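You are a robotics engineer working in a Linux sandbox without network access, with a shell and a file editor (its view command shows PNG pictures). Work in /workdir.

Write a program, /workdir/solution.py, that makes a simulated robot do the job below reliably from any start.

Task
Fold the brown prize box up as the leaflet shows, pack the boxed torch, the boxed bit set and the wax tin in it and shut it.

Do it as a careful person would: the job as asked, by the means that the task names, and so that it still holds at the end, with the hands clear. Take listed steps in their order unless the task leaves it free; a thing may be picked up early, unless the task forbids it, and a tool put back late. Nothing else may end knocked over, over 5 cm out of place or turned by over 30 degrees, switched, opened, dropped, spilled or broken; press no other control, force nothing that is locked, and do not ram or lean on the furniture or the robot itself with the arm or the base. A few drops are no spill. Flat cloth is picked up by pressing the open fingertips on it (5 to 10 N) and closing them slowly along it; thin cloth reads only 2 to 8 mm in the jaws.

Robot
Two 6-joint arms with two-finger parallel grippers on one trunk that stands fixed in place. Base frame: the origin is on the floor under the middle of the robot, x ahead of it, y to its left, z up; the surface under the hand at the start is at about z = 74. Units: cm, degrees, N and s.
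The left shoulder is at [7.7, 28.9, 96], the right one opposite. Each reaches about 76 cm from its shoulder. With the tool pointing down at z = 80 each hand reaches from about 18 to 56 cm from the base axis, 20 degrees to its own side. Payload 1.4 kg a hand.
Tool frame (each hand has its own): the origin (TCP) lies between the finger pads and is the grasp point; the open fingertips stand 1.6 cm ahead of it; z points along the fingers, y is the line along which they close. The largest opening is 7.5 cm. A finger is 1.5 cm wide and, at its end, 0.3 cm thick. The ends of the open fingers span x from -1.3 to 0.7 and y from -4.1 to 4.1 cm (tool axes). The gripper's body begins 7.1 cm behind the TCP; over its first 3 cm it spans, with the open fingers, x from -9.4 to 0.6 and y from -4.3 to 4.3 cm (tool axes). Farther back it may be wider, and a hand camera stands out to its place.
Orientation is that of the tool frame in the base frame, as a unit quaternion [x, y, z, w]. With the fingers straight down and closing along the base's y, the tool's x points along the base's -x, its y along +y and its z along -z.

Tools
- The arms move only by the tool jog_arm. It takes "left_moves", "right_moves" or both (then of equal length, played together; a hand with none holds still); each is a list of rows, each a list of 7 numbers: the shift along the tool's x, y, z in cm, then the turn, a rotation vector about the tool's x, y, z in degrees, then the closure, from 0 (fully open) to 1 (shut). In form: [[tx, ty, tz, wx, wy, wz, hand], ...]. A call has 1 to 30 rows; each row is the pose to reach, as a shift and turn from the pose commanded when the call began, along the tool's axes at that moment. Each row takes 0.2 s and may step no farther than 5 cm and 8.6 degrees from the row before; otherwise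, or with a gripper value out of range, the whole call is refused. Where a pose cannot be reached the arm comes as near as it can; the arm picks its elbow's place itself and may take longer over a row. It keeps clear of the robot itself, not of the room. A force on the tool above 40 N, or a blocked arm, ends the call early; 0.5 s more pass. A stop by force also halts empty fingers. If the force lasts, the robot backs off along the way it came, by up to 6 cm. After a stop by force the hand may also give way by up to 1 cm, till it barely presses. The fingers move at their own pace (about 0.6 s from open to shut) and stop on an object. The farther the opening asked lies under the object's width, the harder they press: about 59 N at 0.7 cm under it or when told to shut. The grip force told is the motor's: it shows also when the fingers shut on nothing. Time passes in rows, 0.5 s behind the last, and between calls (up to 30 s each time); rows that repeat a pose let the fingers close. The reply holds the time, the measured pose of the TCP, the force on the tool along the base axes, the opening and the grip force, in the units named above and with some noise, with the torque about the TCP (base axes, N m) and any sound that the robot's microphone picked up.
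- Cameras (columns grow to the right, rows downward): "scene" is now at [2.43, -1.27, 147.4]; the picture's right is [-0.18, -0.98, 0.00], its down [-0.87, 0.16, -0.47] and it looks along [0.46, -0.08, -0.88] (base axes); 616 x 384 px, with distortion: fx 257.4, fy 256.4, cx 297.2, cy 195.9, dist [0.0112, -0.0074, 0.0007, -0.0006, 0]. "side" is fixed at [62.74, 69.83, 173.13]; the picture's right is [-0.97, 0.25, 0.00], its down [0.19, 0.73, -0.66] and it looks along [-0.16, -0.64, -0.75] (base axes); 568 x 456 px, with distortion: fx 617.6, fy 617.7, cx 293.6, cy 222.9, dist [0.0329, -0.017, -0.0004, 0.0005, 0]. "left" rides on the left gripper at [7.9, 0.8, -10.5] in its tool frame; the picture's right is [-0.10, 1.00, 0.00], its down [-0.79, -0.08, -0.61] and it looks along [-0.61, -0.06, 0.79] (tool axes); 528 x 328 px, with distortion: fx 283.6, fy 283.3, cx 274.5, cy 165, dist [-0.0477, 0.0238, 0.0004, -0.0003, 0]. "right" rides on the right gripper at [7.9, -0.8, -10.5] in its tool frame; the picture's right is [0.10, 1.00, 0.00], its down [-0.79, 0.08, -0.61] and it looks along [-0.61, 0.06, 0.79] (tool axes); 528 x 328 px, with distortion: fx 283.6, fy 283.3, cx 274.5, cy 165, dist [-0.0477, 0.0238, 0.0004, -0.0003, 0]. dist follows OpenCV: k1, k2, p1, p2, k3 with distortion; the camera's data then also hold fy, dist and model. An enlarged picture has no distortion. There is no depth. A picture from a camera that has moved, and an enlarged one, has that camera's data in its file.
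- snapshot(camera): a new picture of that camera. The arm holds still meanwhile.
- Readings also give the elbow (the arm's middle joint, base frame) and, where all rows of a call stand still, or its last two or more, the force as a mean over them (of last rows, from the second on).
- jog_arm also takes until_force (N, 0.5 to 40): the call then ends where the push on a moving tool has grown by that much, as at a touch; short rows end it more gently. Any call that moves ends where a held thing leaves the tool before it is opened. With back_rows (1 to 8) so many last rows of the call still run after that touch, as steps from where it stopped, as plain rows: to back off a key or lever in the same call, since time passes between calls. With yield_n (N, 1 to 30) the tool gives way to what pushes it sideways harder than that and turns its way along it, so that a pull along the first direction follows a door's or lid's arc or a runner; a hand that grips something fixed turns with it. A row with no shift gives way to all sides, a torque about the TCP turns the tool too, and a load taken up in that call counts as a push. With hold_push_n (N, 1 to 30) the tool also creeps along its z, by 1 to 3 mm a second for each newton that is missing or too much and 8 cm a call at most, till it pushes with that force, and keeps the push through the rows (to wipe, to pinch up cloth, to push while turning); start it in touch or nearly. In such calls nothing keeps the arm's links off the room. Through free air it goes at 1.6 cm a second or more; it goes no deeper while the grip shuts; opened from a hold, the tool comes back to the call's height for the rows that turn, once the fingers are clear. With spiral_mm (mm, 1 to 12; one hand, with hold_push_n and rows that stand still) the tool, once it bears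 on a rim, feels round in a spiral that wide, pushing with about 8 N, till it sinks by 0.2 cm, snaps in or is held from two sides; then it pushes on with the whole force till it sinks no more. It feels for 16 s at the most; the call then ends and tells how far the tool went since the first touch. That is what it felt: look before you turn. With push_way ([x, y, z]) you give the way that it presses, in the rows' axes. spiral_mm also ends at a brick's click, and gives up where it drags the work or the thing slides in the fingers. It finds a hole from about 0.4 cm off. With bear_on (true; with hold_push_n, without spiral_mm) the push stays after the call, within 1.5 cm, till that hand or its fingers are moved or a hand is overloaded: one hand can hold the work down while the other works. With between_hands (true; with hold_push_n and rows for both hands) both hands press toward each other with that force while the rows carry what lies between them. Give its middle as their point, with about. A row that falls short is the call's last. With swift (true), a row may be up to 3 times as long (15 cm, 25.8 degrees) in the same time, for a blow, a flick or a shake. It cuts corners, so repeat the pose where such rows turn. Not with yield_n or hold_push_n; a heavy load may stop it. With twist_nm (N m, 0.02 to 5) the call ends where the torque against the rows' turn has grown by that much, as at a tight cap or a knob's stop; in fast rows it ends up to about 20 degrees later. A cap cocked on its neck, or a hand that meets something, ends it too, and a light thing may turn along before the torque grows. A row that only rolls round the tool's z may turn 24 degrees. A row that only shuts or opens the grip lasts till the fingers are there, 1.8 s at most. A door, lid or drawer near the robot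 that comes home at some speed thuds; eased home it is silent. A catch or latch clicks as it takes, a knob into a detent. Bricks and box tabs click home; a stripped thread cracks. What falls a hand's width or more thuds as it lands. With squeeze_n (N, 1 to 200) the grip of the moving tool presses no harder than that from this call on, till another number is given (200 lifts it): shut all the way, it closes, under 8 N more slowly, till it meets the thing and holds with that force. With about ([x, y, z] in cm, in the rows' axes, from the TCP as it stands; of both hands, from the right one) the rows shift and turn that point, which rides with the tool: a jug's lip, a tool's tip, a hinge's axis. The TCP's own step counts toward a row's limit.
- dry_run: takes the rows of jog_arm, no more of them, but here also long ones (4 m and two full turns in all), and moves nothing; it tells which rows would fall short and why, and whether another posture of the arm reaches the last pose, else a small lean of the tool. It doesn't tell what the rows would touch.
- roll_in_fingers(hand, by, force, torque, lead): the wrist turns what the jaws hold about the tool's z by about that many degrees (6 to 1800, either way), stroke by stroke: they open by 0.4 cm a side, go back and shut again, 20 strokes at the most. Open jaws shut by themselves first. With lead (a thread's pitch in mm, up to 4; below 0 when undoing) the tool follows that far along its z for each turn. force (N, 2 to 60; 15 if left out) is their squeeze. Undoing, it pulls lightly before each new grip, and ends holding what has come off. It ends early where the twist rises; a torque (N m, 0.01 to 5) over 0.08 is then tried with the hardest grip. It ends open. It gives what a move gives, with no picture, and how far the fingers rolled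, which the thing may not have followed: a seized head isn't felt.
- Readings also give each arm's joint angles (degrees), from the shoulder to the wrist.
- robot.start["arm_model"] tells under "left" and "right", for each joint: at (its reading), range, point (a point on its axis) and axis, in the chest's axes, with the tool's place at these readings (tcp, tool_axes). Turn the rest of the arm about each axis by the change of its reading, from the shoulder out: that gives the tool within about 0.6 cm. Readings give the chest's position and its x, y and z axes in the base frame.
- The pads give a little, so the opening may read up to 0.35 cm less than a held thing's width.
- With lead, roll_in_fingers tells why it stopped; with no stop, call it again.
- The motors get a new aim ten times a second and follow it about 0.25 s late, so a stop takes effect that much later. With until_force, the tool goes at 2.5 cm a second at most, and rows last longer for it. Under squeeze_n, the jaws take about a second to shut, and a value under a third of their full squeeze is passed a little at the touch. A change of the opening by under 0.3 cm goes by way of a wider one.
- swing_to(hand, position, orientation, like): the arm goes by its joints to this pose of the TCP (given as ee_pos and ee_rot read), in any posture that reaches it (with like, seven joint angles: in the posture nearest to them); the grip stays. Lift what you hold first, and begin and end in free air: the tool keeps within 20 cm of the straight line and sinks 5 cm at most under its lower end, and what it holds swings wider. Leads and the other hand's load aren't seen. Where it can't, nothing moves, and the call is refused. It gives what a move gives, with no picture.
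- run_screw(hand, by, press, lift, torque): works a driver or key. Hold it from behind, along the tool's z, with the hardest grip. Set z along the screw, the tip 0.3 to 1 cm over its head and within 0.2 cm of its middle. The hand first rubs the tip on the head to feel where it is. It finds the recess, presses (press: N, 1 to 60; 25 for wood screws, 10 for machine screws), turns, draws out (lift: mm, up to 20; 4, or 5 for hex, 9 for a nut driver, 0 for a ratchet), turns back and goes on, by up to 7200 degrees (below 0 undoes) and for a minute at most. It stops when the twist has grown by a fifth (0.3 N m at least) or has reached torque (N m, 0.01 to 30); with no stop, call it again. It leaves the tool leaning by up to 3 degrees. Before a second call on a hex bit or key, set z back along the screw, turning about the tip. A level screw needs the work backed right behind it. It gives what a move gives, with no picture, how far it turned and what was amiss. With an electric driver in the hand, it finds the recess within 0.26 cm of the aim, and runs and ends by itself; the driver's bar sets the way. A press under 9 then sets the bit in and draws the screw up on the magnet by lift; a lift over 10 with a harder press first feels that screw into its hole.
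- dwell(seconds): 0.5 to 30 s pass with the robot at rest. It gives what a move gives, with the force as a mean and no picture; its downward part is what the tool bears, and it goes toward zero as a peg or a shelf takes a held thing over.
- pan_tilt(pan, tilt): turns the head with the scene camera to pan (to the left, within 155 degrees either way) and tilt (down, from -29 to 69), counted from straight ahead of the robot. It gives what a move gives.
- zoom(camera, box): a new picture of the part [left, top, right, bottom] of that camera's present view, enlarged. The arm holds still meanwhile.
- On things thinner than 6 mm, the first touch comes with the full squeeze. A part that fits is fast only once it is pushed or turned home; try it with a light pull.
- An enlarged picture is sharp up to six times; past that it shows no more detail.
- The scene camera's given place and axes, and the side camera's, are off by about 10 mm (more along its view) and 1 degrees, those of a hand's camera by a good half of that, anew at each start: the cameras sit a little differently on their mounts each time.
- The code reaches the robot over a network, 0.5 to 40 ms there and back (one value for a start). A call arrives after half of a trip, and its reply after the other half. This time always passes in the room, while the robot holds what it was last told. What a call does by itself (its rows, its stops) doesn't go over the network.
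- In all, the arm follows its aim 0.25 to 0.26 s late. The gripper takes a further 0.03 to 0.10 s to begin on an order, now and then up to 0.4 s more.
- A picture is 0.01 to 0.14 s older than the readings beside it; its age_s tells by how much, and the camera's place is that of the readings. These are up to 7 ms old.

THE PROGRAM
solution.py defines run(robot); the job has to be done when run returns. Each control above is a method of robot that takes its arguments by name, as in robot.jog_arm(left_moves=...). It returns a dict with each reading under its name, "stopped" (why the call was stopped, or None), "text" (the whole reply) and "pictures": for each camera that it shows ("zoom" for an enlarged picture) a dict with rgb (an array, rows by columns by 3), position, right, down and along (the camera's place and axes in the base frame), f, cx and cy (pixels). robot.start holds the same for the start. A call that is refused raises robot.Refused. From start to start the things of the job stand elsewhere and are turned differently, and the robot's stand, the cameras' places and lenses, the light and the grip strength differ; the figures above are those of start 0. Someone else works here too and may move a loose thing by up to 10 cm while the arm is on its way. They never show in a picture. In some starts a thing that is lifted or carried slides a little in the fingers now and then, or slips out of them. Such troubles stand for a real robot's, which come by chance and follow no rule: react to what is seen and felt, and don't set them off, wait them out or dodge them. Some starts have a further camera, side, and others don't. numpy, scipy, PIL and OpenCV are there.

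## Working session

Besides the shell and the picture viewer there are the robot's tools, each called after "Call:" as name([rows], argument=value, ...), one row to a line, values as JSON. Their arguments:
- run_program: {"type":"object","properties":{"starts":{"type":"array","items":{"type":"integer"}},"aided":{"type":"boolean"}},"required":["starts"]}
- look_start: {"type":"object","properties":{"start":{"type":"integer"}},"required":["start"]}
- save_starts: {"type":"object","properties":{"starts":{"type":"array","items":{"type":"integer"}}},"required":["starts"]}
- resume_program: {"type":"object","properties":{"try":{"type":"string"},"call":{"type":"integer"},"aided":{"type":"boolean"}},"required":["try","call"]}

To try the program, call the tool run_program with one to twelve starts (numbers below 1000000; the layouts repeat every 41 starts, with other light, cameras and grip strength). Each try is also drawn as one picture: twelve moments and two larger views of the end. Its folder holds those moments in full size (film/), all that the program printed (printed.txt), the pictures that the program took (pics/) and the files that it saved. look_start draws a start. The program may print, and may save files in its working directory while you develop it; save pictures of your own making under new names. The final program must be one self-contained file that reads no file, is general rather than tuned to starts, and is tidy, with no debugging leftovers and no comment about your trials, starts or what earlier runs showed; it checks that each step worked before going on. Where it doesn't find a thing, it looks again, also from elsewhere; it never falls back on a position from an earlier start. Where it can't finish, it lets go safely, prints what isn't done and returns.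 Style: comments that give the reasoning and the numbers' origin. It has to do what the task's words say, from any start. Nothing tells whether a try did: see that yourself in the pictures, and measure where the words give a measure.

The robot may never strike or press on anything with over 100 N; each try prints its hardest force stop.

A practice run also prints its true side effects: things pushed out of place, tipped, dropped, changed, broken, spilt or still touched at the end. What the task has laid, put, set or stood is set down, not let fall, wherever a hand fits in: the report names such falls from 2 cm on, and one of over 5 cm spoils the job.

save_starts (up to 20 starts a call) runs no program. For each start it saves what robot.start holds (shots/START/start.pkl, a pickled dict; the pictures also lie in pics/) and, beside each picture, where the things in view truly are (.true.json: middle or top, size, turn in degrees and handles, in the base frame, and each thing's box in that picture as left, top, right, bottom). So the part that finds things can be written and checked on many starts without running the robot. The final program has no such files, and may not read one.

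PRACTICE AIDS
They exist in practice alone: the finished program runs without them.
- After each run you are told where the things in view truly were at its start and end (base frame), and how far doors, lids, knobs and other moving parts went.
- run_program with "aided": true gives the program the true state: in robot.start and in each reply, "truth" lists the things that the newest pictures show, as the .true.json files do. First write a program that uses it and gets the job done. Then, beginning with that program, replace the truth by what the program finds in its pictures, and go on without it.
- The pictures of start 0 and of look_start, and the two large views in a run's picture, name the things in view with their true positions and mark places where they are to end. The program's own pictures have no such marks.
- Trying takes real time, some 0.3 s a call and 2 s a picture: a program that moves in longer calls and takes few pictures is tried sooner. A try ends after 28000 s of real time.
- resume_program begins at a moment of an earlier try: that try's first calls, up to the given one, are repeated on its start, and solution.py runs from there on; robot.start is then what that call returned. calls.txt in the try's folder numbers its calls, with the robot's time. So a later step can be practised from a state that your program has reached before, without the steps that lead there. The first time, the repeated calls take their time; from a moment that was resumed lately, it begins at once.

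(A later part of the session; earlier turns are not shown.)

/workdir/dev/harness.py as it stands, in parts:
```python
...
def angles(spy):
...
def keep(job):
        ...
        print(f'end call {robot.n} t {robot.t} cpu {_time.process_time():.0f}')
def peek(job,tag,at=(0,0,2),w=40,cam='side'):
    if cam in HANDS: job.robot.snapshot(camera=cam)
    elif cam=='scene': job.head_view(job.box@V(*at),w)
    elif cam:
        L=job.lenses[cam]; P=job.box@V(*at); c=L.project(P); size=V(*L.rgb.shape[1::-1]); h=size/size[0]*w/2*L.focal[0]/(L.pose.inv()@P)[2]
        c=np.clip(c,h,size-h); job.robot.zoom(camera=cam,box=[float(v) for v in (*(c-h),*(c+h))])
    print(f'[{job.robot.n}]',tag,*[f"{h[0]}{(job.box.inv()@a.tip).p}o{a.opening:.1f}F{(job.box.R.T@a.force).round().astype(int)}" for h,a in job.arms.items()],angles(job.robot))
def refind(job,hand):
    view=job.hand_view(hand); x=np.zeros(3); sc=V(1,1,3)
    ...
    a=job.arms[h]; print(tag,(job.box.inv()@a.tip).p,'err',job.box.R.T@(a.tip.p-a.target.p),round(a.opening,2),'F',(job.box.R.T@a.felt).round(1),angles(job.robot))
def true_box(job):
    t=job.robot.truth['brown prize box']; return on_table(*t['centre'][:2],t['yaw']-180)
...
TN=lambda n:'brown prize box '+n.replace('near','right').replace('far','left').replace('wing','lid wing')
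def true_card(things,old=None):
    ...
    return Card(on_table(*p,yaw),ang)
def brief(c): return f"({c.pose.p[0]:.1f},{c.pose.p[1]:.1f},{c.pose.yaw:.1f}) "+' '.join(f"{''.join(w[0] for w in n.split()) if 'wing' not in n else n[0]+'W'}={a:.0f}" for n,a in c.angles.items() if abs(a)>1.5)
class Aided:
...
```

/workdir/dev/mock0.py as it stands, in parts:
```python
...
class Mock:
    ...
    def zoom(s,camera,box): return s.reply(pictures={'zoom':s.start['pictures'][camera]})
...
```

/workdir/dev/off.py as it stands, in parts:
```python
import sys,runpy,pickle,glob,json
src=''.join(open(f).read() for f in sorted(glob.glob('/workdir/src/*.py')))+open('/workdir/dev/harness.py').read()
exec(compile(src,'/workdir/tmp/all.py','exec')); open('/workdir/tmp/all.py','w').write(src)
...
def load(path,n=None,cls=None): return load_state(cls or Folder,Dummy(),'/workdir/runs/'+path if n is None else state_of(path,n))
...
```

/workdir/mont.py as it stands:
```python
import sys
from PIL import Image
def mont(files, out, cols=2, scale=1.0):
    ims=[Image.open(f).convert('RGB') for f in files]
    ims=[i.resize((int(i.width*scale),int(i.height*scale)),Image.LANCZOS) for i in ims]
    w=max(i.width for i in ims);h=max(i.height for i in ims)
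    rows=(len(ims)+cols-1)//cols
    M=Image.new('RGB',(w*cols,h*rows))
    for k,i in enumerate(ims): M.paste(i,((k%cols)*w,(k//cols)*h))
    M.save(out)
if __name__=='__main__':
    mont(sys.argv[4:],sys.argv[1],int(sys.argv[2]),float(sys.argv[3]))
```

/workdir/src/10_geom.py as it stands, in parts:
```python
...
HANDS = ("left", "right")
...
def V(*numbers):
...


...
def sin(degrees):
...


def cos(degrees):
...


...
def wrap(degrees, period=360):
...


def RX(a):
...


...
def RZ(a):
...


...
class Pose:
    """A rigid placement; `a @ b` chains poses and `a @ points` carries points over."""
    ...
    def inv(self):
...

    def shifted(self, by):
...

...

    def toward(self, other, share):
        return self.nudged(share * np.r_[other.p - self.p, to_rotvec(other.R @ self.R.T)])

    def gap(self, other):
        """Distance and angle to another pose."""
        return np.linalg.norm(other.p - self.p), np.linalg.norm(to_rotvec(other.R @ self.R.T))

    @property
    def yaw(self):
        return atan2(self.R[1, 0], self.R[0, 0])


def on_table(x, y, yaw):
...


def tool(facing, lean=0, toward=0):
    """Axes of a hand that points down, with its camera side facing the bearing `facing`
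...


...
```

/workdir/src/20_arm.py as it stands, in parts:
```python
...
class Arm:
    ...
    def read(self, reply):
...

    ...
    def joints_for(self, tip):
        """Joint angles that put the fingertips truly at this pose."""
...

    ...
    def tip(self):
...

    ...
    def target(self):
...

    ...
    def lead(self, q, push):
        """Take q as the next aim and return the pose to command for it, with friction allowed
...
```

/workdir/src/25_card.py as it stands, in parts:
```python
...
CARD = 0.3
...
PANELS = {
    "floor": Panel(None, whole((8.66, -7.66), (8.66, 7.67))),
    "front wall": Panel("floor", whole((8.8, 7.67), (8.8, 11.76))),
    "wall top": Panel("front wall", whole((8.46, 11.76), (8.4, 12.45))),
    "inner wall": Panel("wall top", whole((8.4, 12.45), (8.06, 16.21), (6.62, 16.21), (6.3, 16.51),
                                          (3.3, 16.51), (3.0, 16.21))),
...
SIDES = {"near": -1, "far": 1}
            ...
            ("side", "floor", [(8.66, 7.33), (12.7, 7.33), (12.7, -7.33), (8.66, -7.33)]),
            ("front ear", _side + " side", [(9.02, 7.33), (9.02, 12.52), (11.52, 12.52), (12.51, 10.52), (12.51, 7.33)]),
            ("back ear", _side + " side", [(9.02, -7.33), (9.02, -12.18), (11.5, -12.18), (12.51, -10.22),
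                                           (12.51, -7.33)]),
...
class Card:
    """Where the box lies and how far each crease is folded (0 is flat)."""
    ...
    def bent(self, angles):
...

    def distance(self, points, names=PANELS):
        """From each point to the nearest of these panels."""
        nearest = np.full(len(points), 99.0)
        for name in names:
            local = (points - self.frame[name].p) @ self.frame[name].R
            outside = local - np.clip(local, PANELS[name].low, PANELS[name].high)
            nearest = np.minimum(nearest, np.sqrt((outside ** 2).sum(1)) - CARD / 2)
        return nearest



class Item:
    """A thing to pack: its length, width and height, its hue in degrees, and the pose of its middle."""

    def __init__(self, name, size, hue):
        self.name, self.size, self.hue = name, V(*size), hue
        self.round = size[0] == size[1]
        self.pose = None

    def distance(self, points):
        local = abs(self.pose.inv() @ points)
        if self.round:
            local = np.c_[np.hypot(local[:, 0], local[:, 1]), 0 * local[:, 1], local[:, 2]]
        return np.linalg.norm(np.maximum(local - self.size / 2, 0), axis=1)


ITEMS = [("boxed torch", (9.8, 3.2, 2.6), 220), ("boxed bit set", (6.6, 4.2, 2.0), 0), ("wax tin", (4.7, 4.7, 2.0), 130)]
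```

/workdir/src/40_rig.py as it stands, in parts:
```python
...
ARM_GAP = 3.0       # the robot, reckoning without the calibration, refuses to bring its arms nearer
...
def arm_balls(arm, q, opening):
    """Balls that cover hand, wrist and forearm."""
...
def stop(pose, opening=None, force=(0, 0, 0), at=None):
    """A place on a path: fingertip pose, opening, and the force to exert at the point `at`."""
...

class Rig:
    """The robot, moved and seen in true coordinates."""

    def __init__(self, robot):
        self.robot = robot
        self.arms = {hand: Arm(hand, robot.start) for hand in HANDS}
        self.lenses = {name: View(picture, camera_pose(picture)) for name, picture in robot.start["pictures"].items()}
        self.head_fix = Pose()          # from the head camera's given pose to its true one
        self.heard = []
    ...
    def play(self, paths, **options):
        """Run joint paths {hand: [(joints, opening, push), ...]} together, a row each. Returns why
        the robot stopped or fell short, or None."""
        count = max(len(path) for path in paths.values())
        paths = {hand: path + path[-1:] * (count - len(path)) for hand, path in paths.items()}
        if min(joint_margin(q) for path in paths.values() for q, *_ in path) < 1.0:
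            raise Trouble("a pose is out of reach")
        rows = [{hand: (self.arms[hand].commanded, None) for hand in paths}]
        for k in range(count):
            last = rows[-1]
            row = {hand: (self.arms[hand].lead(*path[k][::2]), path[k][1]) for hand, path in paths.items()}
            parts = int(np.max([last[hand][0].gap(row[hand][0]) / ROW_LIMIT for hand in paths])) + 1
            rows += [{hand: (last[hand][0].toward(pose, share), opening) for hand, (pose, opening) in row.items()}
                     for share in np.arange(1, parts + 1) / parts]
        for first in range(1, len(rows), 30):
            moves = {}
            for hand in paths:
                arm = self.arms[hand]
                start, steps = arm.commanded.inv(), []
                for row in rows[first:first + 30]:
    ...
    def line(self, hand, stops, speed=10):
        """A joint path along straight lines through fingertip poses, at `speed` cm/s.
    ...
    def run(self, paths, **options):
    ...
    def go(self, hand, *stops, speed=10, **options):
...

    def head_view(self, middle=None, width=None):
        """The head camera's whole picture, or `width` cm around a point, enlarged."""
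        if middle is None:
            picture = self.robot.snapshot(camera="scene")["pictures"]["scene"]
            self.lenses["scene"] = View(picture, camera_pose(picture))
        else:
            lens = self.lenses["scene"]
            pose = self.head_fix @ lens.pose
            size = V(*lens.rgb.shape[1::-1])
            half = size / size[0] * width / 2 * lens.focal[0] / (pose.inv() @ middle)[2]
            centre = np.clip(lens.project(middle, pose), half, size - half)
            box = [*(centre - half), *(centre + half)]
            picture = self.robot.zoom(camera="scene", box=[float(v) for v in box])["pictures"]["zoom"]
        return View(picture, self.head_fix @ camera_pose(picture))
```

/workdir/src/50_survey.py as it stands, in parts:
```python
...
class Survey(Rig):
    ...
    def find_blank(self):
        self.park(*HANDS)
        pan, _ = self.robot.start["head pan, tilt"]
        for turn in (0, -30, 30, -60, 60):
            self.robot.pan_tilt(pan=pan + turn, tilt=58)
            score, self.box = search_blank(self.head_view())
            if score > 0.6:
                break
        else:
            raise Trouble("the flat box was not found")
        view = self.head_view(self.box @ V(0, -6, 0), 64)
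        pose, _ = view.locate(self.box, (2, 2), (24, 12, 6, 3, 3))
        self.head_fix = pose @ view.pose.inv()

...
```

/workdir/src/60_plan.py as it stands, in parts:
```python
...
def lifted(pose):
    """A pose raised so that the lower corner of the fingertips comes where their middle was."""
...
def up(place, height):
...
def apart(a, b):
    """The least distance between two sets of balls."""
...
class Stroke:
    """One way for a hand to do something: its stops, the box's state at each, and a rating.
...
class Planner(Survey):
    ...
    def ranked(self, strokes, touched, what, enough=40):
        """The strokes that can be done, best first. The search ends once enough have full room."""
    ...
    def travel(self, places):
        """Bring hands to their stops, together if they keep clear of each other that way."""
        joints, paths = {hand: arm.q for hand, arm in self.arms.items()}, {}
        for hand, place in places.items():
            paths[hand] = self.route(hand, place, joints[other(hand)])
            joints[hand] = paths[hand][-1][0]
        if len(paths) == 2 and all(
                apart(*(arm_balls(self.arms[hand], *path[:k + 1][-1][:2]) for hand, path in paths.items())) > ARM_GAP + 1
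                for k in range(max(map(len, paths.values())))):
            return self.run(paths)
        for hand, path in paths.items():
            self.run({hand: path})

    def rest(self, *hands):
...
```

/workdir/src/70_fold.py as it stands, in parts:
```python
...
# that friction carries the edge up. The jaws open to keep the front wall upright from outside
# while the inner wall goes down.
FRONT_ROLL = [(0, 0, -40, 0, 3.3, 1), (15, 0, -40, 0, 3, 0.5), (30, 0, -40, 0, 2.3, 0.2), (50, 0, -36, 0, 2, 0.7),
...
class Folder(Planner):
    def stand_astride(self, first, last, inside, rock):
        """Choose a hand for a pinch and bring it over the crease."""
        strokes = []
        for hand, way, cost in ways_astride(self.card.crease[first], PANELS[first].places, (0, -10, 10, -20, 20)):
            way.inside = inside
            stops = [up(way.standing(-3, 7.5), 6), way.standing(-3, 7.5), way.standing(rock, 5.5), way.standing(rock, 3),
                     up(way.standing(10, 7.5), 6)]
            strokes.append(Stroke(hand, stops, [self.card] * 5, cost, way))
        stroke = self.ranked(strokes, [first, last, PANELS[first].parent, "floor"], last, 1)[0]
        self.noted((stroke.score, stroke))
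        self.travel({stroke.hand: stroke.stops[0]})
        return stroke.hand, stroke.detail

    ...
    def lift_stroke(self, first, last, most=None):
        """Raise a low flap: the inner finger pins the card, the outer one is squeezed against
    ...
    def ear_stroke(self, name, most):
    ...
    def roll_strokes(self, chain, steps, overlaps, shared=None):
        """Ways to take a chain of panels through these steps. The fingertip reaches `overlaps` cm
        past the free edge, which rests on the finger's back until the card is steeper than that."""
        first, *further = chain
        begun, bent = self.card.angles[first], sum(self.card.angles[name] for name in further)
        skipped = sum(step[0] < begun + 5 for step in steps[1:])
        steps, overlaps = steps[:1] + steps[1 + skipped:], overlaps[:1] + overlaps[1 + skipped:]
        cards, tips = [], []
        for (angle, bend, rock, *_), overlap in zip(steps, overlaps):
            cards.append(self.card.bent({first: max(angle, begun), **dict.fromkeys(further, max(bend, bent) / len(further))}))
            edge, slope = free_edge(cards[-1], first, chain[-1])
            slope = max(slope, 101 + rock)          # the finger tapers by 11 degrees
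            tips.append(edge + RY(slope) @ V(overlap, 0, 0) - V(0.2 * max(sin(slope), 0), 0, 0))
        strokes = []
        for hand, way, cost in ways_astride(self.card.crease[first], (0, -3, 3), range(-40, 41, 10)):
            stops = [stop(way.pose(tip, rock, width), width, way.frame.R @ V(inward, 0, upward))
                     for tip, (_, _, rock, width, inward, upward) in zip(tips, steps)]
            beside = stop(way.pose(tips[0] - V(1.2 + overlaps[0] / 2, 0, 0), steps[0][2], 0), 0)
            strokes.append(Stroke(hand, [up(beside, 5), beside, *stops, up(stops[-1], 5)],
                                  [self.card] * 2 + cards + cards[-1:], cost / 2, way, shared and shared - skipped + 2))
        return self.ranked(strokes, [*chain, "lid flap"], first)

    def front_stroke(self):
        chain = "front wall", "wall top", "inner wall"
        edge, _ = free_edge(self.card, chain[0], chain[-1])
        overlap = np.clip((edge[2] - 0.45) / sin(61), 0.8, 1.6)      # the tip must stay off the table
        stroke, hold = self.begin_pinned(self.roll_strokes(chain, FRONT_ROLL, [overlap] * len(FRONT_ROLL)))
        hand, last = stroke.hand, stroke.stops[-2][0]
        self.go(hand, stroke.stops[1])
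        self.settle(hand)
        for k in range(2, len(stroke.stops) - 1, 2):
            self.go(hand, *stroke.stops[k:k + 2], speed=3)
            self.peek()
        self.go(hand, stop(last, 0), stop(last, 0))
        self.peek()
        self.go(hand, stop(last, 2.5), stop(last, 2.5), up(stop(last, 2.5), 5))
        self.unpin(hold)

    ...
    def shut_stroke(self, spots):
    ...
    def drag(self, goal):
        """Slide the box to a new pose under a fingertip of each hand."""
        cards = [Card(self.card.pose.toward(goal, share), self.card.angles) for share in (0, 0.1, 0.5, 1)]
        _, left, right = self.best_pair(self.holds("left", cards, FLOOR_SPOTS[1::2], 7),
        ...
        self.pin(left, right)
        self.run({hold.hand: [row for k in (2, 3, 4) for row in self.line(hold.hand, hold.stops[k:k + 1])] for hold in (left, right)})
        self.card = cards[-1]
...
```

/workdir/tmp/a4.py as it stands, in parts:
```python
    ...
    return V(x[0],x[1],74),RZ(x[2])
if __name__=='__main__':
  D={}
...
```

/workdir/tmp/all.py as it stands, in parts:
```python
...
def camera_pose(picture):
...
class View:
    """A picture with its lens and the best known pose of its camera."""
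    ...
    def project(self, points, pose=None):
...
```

```bash
cd /workdir; python - <<'EOF'
s=open('src/40_rig.py').read()
s=s.replace('''        count = max(len(path) for path in paths.values())
        paths = {hand: path + path[-1:] * (count - len(path)) for hand, path in paths.items()}
''','')
s=s.replace('''        for k in range(count):
            last = rows[-1]
            row = {hand: (self.arms[hand].lead(*path[k][::2]), path[k][1]) for hand, path in paths.items()}
''','''        for aims in in_step(paths):
            last = rows[-1]
            row = {hand: (self.arms[hand].lead(q, push), opening) for hand, (q, opening, push) in aims.items()}
''')
s=s.replace('''class Rig:''','''def in_step(paths):
    """The hands' paths row by row, the shorter one drawn out so that they end together."""
    count = max(len(path) for path in paths.values())
    return [{hand: path[k * len(path) // count] for hand, path in paths.items()} for k in range(count)]


class Rig:''')
a=s.index("    def head_view")
s=s[:a]+'''    def head_view(self, points=None, margin=3):
        """The head camera's whole picture, or the part with these points and a margin, enlarged."""
        if points is None:
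            picture = self.robot.snapshot(camera="scene")["pictures"]["scene"]
            self.lenses["scene"] = View(picture, camera_pose(picture))
        else:
            lens = self.lenses["scene"]
            pose, size = self.head_fix @ lens.pose, V(*lens.rgb.shape[1::-1])
            uv = lens.project(points, pose)
            extent = np.ptp(uv, axis=0) + 2 * margin * lens.focal / (pose.inv() @ points)[:, 2].mean()
            half = size / 2 * np.clip((extent / size).max(), 1 / 6, 1)
            centre = np.clip((uv.min(0) + uv.max(0)) / 2, half, size - half)
            picture = self.robot.zoom(camera="scene", box=np.r_[centre - half, centre + half].tolist())["pictures"]["zoom"]
        return View(picture, self.head_fix @ camera_pose(picture))
'''
open('src/40_rig.py','w').write(s)
s=open('src/60_plan.py').read()
s=s.replace('''        if len(paths) == 2 and all(
                apart(*(arm_balls(self.arms[hand], *path[:k + 1][-1][:2]) for hand, path in paths.items())) > ARM_GAP + 1
                for k in range(max(map(len, paths.values())))):''','''        if len(paths) == 2 and all(apart(*(arm_balls(self.arms[hand], *aims[hand][:2]) for hand in HANDS)) > ARM_GAP + 1
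                                   for aims in in_step(paths)):''')
open('src/60_plan.py','w').write(s)
s=open('src/70_fold.py').read()
s=s.replace("PANELS[first].places","(0, -2, 2)")
s=s.replace("self.run({hold.hand: [row for k in (2, 3, 4) for row in self.line(hold.hand, hold.stops[k:k + 1])] for hold in (left, right)})","self.run({hold.hand: self.line(hold.hand, hold.stops[2:-1], 6) for hold in (left, right)})")
open('src/70_fold.py','w').write(s)
s=open('src/25_card.py').read()
s=s.replace('''    def distance(self, points, names''','''    @property
    def corners(self):
        return np.vstack([self.frame[name] @ panel.corners for name, panel in PANELS.items()])

    def distance(self, points, names''')
a=s.index("class Item")
s=s[:a]+'''class Item:
    """A thing to pack: its length, width and height, its hue in degrees, and the pose of its middle."""

    def __init__(self, name, size, hue, pose=None):
        self.name, self.size, self.hue, self.pose = name, V(*size), hue, pose
        self.round = size[0] == size[1]
        ring = np.arange(0, 360, 15) if self.round else V(45, 135, 225, 315)
        self.rim = np.c_[cos(ring), sin(ring), 0 * ring] * self.size / (2 if self.round else np.sqrt(2))
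        self.radius = np.linalg.norm(self.rim[0])

    def at(self, pose):
        return Item(self.name, self.size, self.hue, pose)

    def distance(self, points):
        local = abs(self.pose.inv() @ points)
        if self.round:
            local = np.c_[np.hypot(local[:, 0], local[:, 1]), 0 * local[:, 1], local[:, 2]]
        return np.linalg.norm(np.maximum(local - self.size / 2, 0), axis=1)


ITEMS = [Item("boxed torch", (9.8, 3.2, 2.6), 220), Item("boxed bit set", (6.6, 4.2, 2.0), 0),
         Item("wax tin", (4.7, 4.7, 2.0), 130)]
'''
open('src/25_card.py','w').write(s)
s=open('src/50_survey.py').read()
s=s.replace("self.head_view(self.box @ V(0, -6, 0), 64)","self.head_view(Card(self.box).corners, 6)")
open('src/50_survey.py','w').write(s)
EOF
cat > src/80_pack.py <<'EOF'


# ------------------------------------------------------------------ packing

# The part of the floor that the lid's wings and flap leave free, and a grid over it.
ZONE = V(-7.3, -6.7), V(7.3, 5.3)
ZONE_GRID = np.array([(x, y, 1.0) for x in np.linspace(-5.6, 5.6, 17) for y in np.linspace(-5, 3.6, 14)])
CARRY = 5.8             # clears the walls, which are 4.4 cm high


def zone_gap(points):
    return np.minimum(points[..., :2] - ZONE[0], ZONE[1] - points[..., :2]).min(-1)


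def item_grip(item, turn, tilt, rock):
    """The fingertips' pose in an item's frame: astride its middle, 0.6 cm above its underside."""
    R = RZ(turn) @ RX(rock) @ tool(0, tilt)
    x, y, _ = R @ V(0.4, 0, 0.8)          # from the middle of the pads' contact to the tips
    return lifted(Pose((x, y, 0.6 - item.size[2] / 2 + item.size[1] / 2 * abs(sin(rock))), R))


class Packer(Folder):
    def is_packed(self, item):
        rim = (self.card.pose.inv() @ item.pose) @ item.rim
        return zone_gap(rim).min() > -0.5

    def places_for(self, item):
        """Poses on the box's floor that leave room for the items still outside."""
        others = [thing for thing in self.items if thing is not item]
        inside = [thing.at(self.card.pose.inv() @ thing.pose) for thing in others if self.is_packed(thing)]
        waiting = [thing.radius + 0.2 for thing in others if not self.is_packed(thing)]
        free = np.min([zone_gap(ZONE_GRID)] + [thing.distance(ZONE_GRID) for thing in inside], 0)
        places = []
        for spot, yaw in product(ZONE_GRID[free > item.size[1] / 2], range(0, 360, 15)):
            laid = item.at(Pose((*spot[:2], CARD + item.size[2] / 2), RZ(yaw)))
            if zone_gap(laid.pose @ item.rim).min() < 0 or any(
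                    min(thing.distance(laid.pose @ item.rim).min(), laid.distance(thing.pose @ thing.rim).min()) < 0.9
                    for thing in inside):
                continue
            spots = [ZONE_GRID[np.minimum(free, laid.distance(ZONE_GRID) - 0.5) > radius] for radius in waiting]
            if all(map(len, spots)) and (len(spots) < 2 or cdist(*spots).max() > sum(waiting)):
                places.append(self.card.pose @ laid.pose)
        return places

    def carry_stroke(self, item, places):
        wide, picks = item.size[1] + 2.2, []
        for hand, turn, tilt, rock in product(HANDS, range(0, 360, 30 if item.round else 180),
                                              (0, -15, 15, -30, 30, 42), (0, -12, 12)):
            down = stop(item.pose @ item_grip(item, turn, tilt, rock), wide)
            picks.append(Stroke(hand, [up(down, CARRY), down], [self.card] * 2, abs(tilt) / 100 + abs(rock) / 40, (turn, tilt)))
        picks = self.ranked(picks, [item.name], item.name, 16)
        chance, strokes = np.random.default_rng(0), []
        for pick, _ in product(picks[:24], range(60)):
            place, rock = places[chance.integers(len(places))], chance.choice((0, 0, -10, 10))
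            first = stop(item.pose @ item_grip(item, *pick.detail, 0), 0)
            last = stop(place @ item_grip(item, *pick.detail, rock), item.size[1] + 0.8)
            # The hand turns the way round that its roll joint allows.
            change = np.subtract(*(self.arms[pick.hand].joints_for(end[0]) for end in (last, first)))
            turn = change[0] - change[5] + wrap(place.yaw - item.pose.yaw - change[0] + change[5])
            way = [up(stop(Pose(first[0].p + share * (last[0].p - first[0].p), RZ(share * turn) @ first[0].R), item.size[1]),
                      CARRY) for share in (0.25, 0.5, 0.75)]
            strokes.append(Stroke(pick.hand, [*pick.stops, *way, up(last, CARRY), last], [self.card] * 7,
                                  pick.cost + abs(rock) / 40, (place, first)))
        return self.ranked(strokes, [item.name, "floor"], "place for the " + item.name, 1)[0]

    def pack_stroke(self, item):
        stroke = self.carry_stroke(item, self.places_for(item))
        self.noted((stroke.score, stroke))
        hand, arm = stroke.hand, self.arms[stroke.hand]
        above, down, *way, over, last = stroke.stops
        self.travel({hand: above})
        self.peek(cam=hand)
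        self.go(hand, down, down, speed=8)
        self.go(hand, *[stop(down[0], 0)] * 4, squeeze_n=30)
        print('grip', arm.opening)
        self.go(hand, up(stroke.detail[1], CARRY), *[place[0] for place in way], over[0], speed=14)
        self.peek(cam=hand)
        self.go(hand, last[0].shifted(V(0, 0, -0.2)), speed=6)
        arm.asked_opening = arm.opening
        self.go(hand, last, last, last, over, squeeze_n=200)
EOF
python - <<'EOF'
s=open('/workdir/dev/harness.py').read()
a=s.index("def peek(job"); b=s.index("def true_box")
s=s[:a]+'''def peek(job,tag,at=(0,0,2),w=40,cam='side'):
    if cam in HANDS: job.hand_view(cam)
    elif cam in job.lenses:
        L=job.lenses[cam]; P=job.card.pose@V(*at); c=L.project(P); size=V(*L.rgb.shape[1::-1]); h=size/size[0]*w/2*L.focal[0]/(L.pose.inv()@P)[2]
        c=np.clip(c,h,size-h); job.robot.zoom(camera=cam,box=[float(v) for v in (*(c-h),*(c+h))])
    B=job.card.pose.inv(); keep(job)
    print(f'[{job.robot.n}]',tag,*[f"{h[0]}{(B@a.tip).p.round(1)}e{(B.R@(a.tip.p-a.target.p)).round(1)}o{a.opening:.1f}F{(B.R@a.felt).round().astype(int)}" for h,a in job.arms.items() if abs(a.aim-a.parked).max()>3 and a.push[2]>-15],brief(true_card(job.robot.truth.values()),job.card))
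'''+s[b:]
a=s.index("def brief")
s=s[:a]+'''def brief(c,old=None): return f"({c.pose.p[0]:.1f},{c.pose.p[1]:.1f},{c.pose.yaw:.1f}) "+' '.join(f"{''.join(w[0] for w in n.split()) if 'wing' not in n else n[0]+'W'}={a:.0f}" for n,a in c.angles.items() if abs(a-(old.angles[n] if old else 0))>1.5)
VIEWS=[]
class Logged:
    def take(s,r):
        super().take(r); keep(s)
    @property
    def mock(s): return 'mock' in vars(s.robot._r)
    def log_view(s,v,cam):
        if not s.mock:
            keep(s); pickle.dump(dict(n=s.robot.n,cam=cam,rgb=v.rgb,focal=v.focal,centre=v.centre,dist=v.dist,p=v.pose.p,R=v.pose.R,fresh=s.robot.fresh),open(f'view_{s.robot.n:04d}.pkl','wb'))
        return v
    def head_view(s,*a,**k): return s.log_view(super().head_view(*a,**k),'scene')
    def hand_view(s,h): return s.log_view(super().hand_view(h),h)
    def peek(s,at=(0,0,3),w=36,cam='side'):
        if not s.mock: peek(s,'',at,w,cam)
    def note(s,tag,hand,*names):
        a=s.arms[hand]; print(f"{tag}:"+','.join(f"{s.robot.truth[TN(n)]['now']:.0f}" if TN(n) in s.robot.truth else '' for n in dict.fromkeys(names))+f"/{a.opening:.1f}",end=' ')
    def noted(s,best):
        B=s.card.pose.inv(); print('<%.2f'%best[0],*[f"{k.hand[0]}{(B@k.stops[1][0].p)[:2].round().astype(int)}z{(-10*B.R@k.stops[1][0].R[:,2])[:2].round().astype(int)}" for k in best[1:]],end='> ')
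class Aided(Logged):
    def observe(s,*names):
        if s.mock:
            s.rest(*HANDS); s.card=s.card.bent({n:min(s.card.angles[n]+30,88) for n in names}); return
        for h,a in s.arms.items():
            if abs(a.aim-a.parked).max()>3 and getattr(s,'hand_pics',0): s.hand_view(h); break
        s.rest(*HANDS); s.head_view(s.card.corners); old=s.card
        c=true_card(s.robot.fresh,s.card); s.card=Card(s.fix@c.pose,c.angles); true_items(s); print(f'[{s.robot.n}]',brief(s.card,old)); keep(s)
def true_items(job):
    for it in job.items:
        t=job.robot.truth.get(it.name)
        if t: it.pose=job.fix@Pose(t['centre'],RZ(t['yaw']))
def upgrade(job):
    job.card=Card(job.box); job.backdrop=job.box@Pose((15.7,0,0)); job.fix=job.box@true_card(job.robot.truth.values()).pose.inv()
    job.items=[i.at(None) for i in ITEMS]; true_items(job)
    for a in job.arms.values(): a.push=np.zeros(6); a.parked=V(a.side*25,-20,112,70,0,0)
'''
open('/workdir/dev/harness.py','w').write(s)
EOF
cat > dev/feas.py <<'EOF'
import sys;sys.path.insert(0,'/workdir/dev')
from off import *
import time
class Stop(Exception): pass
class J(Packer):
    def noted(s,b): s.best=b; raise Stop
j=load('010_start16/ck_cal.pkl',cls=J); upgrade(j)
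for a in j.arms.values(): a.errors*=0
def score(f):
    try: f()
    except Stop: return '%s%3d'%(j.best[1].hand[0],round(j.best[0]*10))
    except Trouble as e: return '  --' if 'reach' in str(e) else '  xx'
def steps(x,y,yaw,far=4):
    j.card=Card(on_table(x,y,yaw)); j.backdrop=j.card.pose@Pose((12.7+far,0,0)); out=[]
    for it,p in zip(j.items,((52,24,-20),(42,24,50),(33,24,0))): it.pose=Pose((p[0],p[1],74+it.size[2]/2),RZ(p[2]))
    def do(f,**ang):
        t=time.time(); out.append(score(f)); T.append(time.time()-t); j.card=j.card.bent({k.replace('_',' '):v for k,v in ang.items()})
    for s in SIDES: do(lambda:j.lift_stroke(s+' side',s+' side'),**{s+' side':77})
    for s in SIDES: do(lambda:j.ear_stroke(s+' front ear',135),**{s+' front ear':78})
    do(lambda:j.lift_stroke('wall top','inner wall'),wall_top=14,inner_wall=11)
    do(j.front_stroke,front_wall=90,wall_top=90,inner_wall=90,near_side=90,far_side=90,near_front_ear=90,far_front_ear=90)
    for s in SIDES: do(lambda:j.ear_stroke(s+' back ear',135),**{s+' back ear':78})
    for n in('near wing','far wing','lid flap'): do(lambda:j.lift_stroke(n,n),**{n:98})
    do(j.lid_lift,back_wall=17,lid=1); do(j.back_stroke,back_wall=52,lid=8)
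    for it in j.items:
        do(lambda:j.pack_stroke(it))
        if out[-1][0]!=' ': it.pose=j.best[1].detail[0]
    spots=np.array([j.card.pose.inv()@(it.pose@V(0,0,it.size[2]/2)) for it in j.items if j.is_packed(it)] or [V(0,3,0.3)])
    do(lambda:j.shut_stroke(spots))
    print('%3d %3d %3d '%(x,y,yaw),' '.join(out),flush=True)
if __name__=='__main__':
    print('               ns   fs  nfe  ffe  pre roll  nbe  fbe   nW   fW flap lift back  tor  bit  tin shut')
    for a in sys.argv[1:]:
        T=[]; steps(*map(float,a.split(',')))
    print(np.round(T,1))
EOF
time python dev/feas.py 39,-12,4 36,-4,0
```

```text
               ns   fs  nfe  ffe  pre roll  nbe  fbe   nW   fW flap lift back  tor  bit  tin shutTraceback (most recent call last):
  File "/workdir/dev/feas.py", line 34, in <module>
    T=[]; steps(*map(float,a.split(',')))
          ~~~~~^^^^^^^^^^^^^^^^^^^^^^^^^^
  File "/workdir/dev/feas.py", line 26, in steps
    do(lambda:j.pack_stroke(it))
    ~~^^^^^^^^^^^^^^^^^^^^^^^^^^
  File "/workdir/dev/feas.py", line 17, in do
    t=time.time(); out.append(score(f)); T.append(time.time()-t); j.card=j.card.bent({k.replace('_',' '):v for k,v in ang.items()})
                              ~~~~~^^^
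  File "/workdir/dev/feas.py", line 10, in score
    try: f()
         ~^^
  File "/workdir/dev/feas.py", line 26, in <lambda>
    do(lambda:j.pack_stroke(it))
              ~~~~~~~~~~~~~^^^^
  File "/workdir/tmp/all.py", line 1335, in pack_stroke
    stroke = self.carry_stroke(item, self.places_for(item))
  File "/workdir/tmp/all.py", line 1322, in carry_stroke
    place, rock = places[chance.integers(len(places))], chance.choice((0, 0, -10, 10))
                         ~~~~~~~~~~~~~~~^^^^^^^^^^^^^
  File "numpy/random/_generator.pyx", line 677, in numpy.random._generator.Generator.integers
  File "numpy/random/_bounded_integers.pyx", line 1334, in numpy.random._bounded_integers._rand_int64
ValueError: high <= 0

real	0m14.684s
user	0m13.429s
sys	0m1.264s
```

```bash
cd /workdir; ls; ls src dev; wc -l src/*.py dev/*.py; cat build.sh; cat last.sh; nproc; free -g
```

```text
build.sh
dev
last.sh
mont.py
pics
runs
shots
solution.py
src
start0
tmp
dev:
e1.py
e2.py
e3.py
feas.py
harness.py
kin.py
mock0.py
mot0.py
off.py
vis.py
x.py

src:
10_geom.py
20_arm.py
25_card.py
30_vision.py
40_rig.py
50_survey.py
60_plan.py
70_fold.py
80_pack.py
  131 src/10_geom.py
  159 src/20_arm.py
  104 src/25_card.py
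  160 src/30_vision.py
  161 src/40_rig.py
   87 src/50_survey.py
  191 src/60_plan.py
  275 src/70_fold.py
   80 src/80_pack.py
   47 dev/e1.py
   27 dev/e2.py
   48 dev/e3.py
   35 dev/feas.py
  125 dev/harness.py
   42 dev/kin.py
   29 dev/mock0.py
   59 dev/mot0.py
   24 dev/off.py
   73 dev/vis.py
    8 dev/x.py
 1865 total
#!/bin/bash
# usage: build.sh [dev script]   (no argument: final program)
cd /workdir
if [ -z "$1" ]; then cat src/*.py > solution.py; else cat src/*.py dev/harness.py $1 > solution.py; fi
#!/bin/bash
# last.sh N cols scale : montage of the last N pictures of the newest run
cd /workdir; r=$(ls -d runs/* | tail -1); python mont.py tmp/m.png ${2:-2} ${3:-1} $(ls $r/pics/*.png | tail -${1:-4})
2
               total        used        free      shared  buff/cache   available
Mem:               3           0           3           0           0           3
Swap:              0           0           0
```

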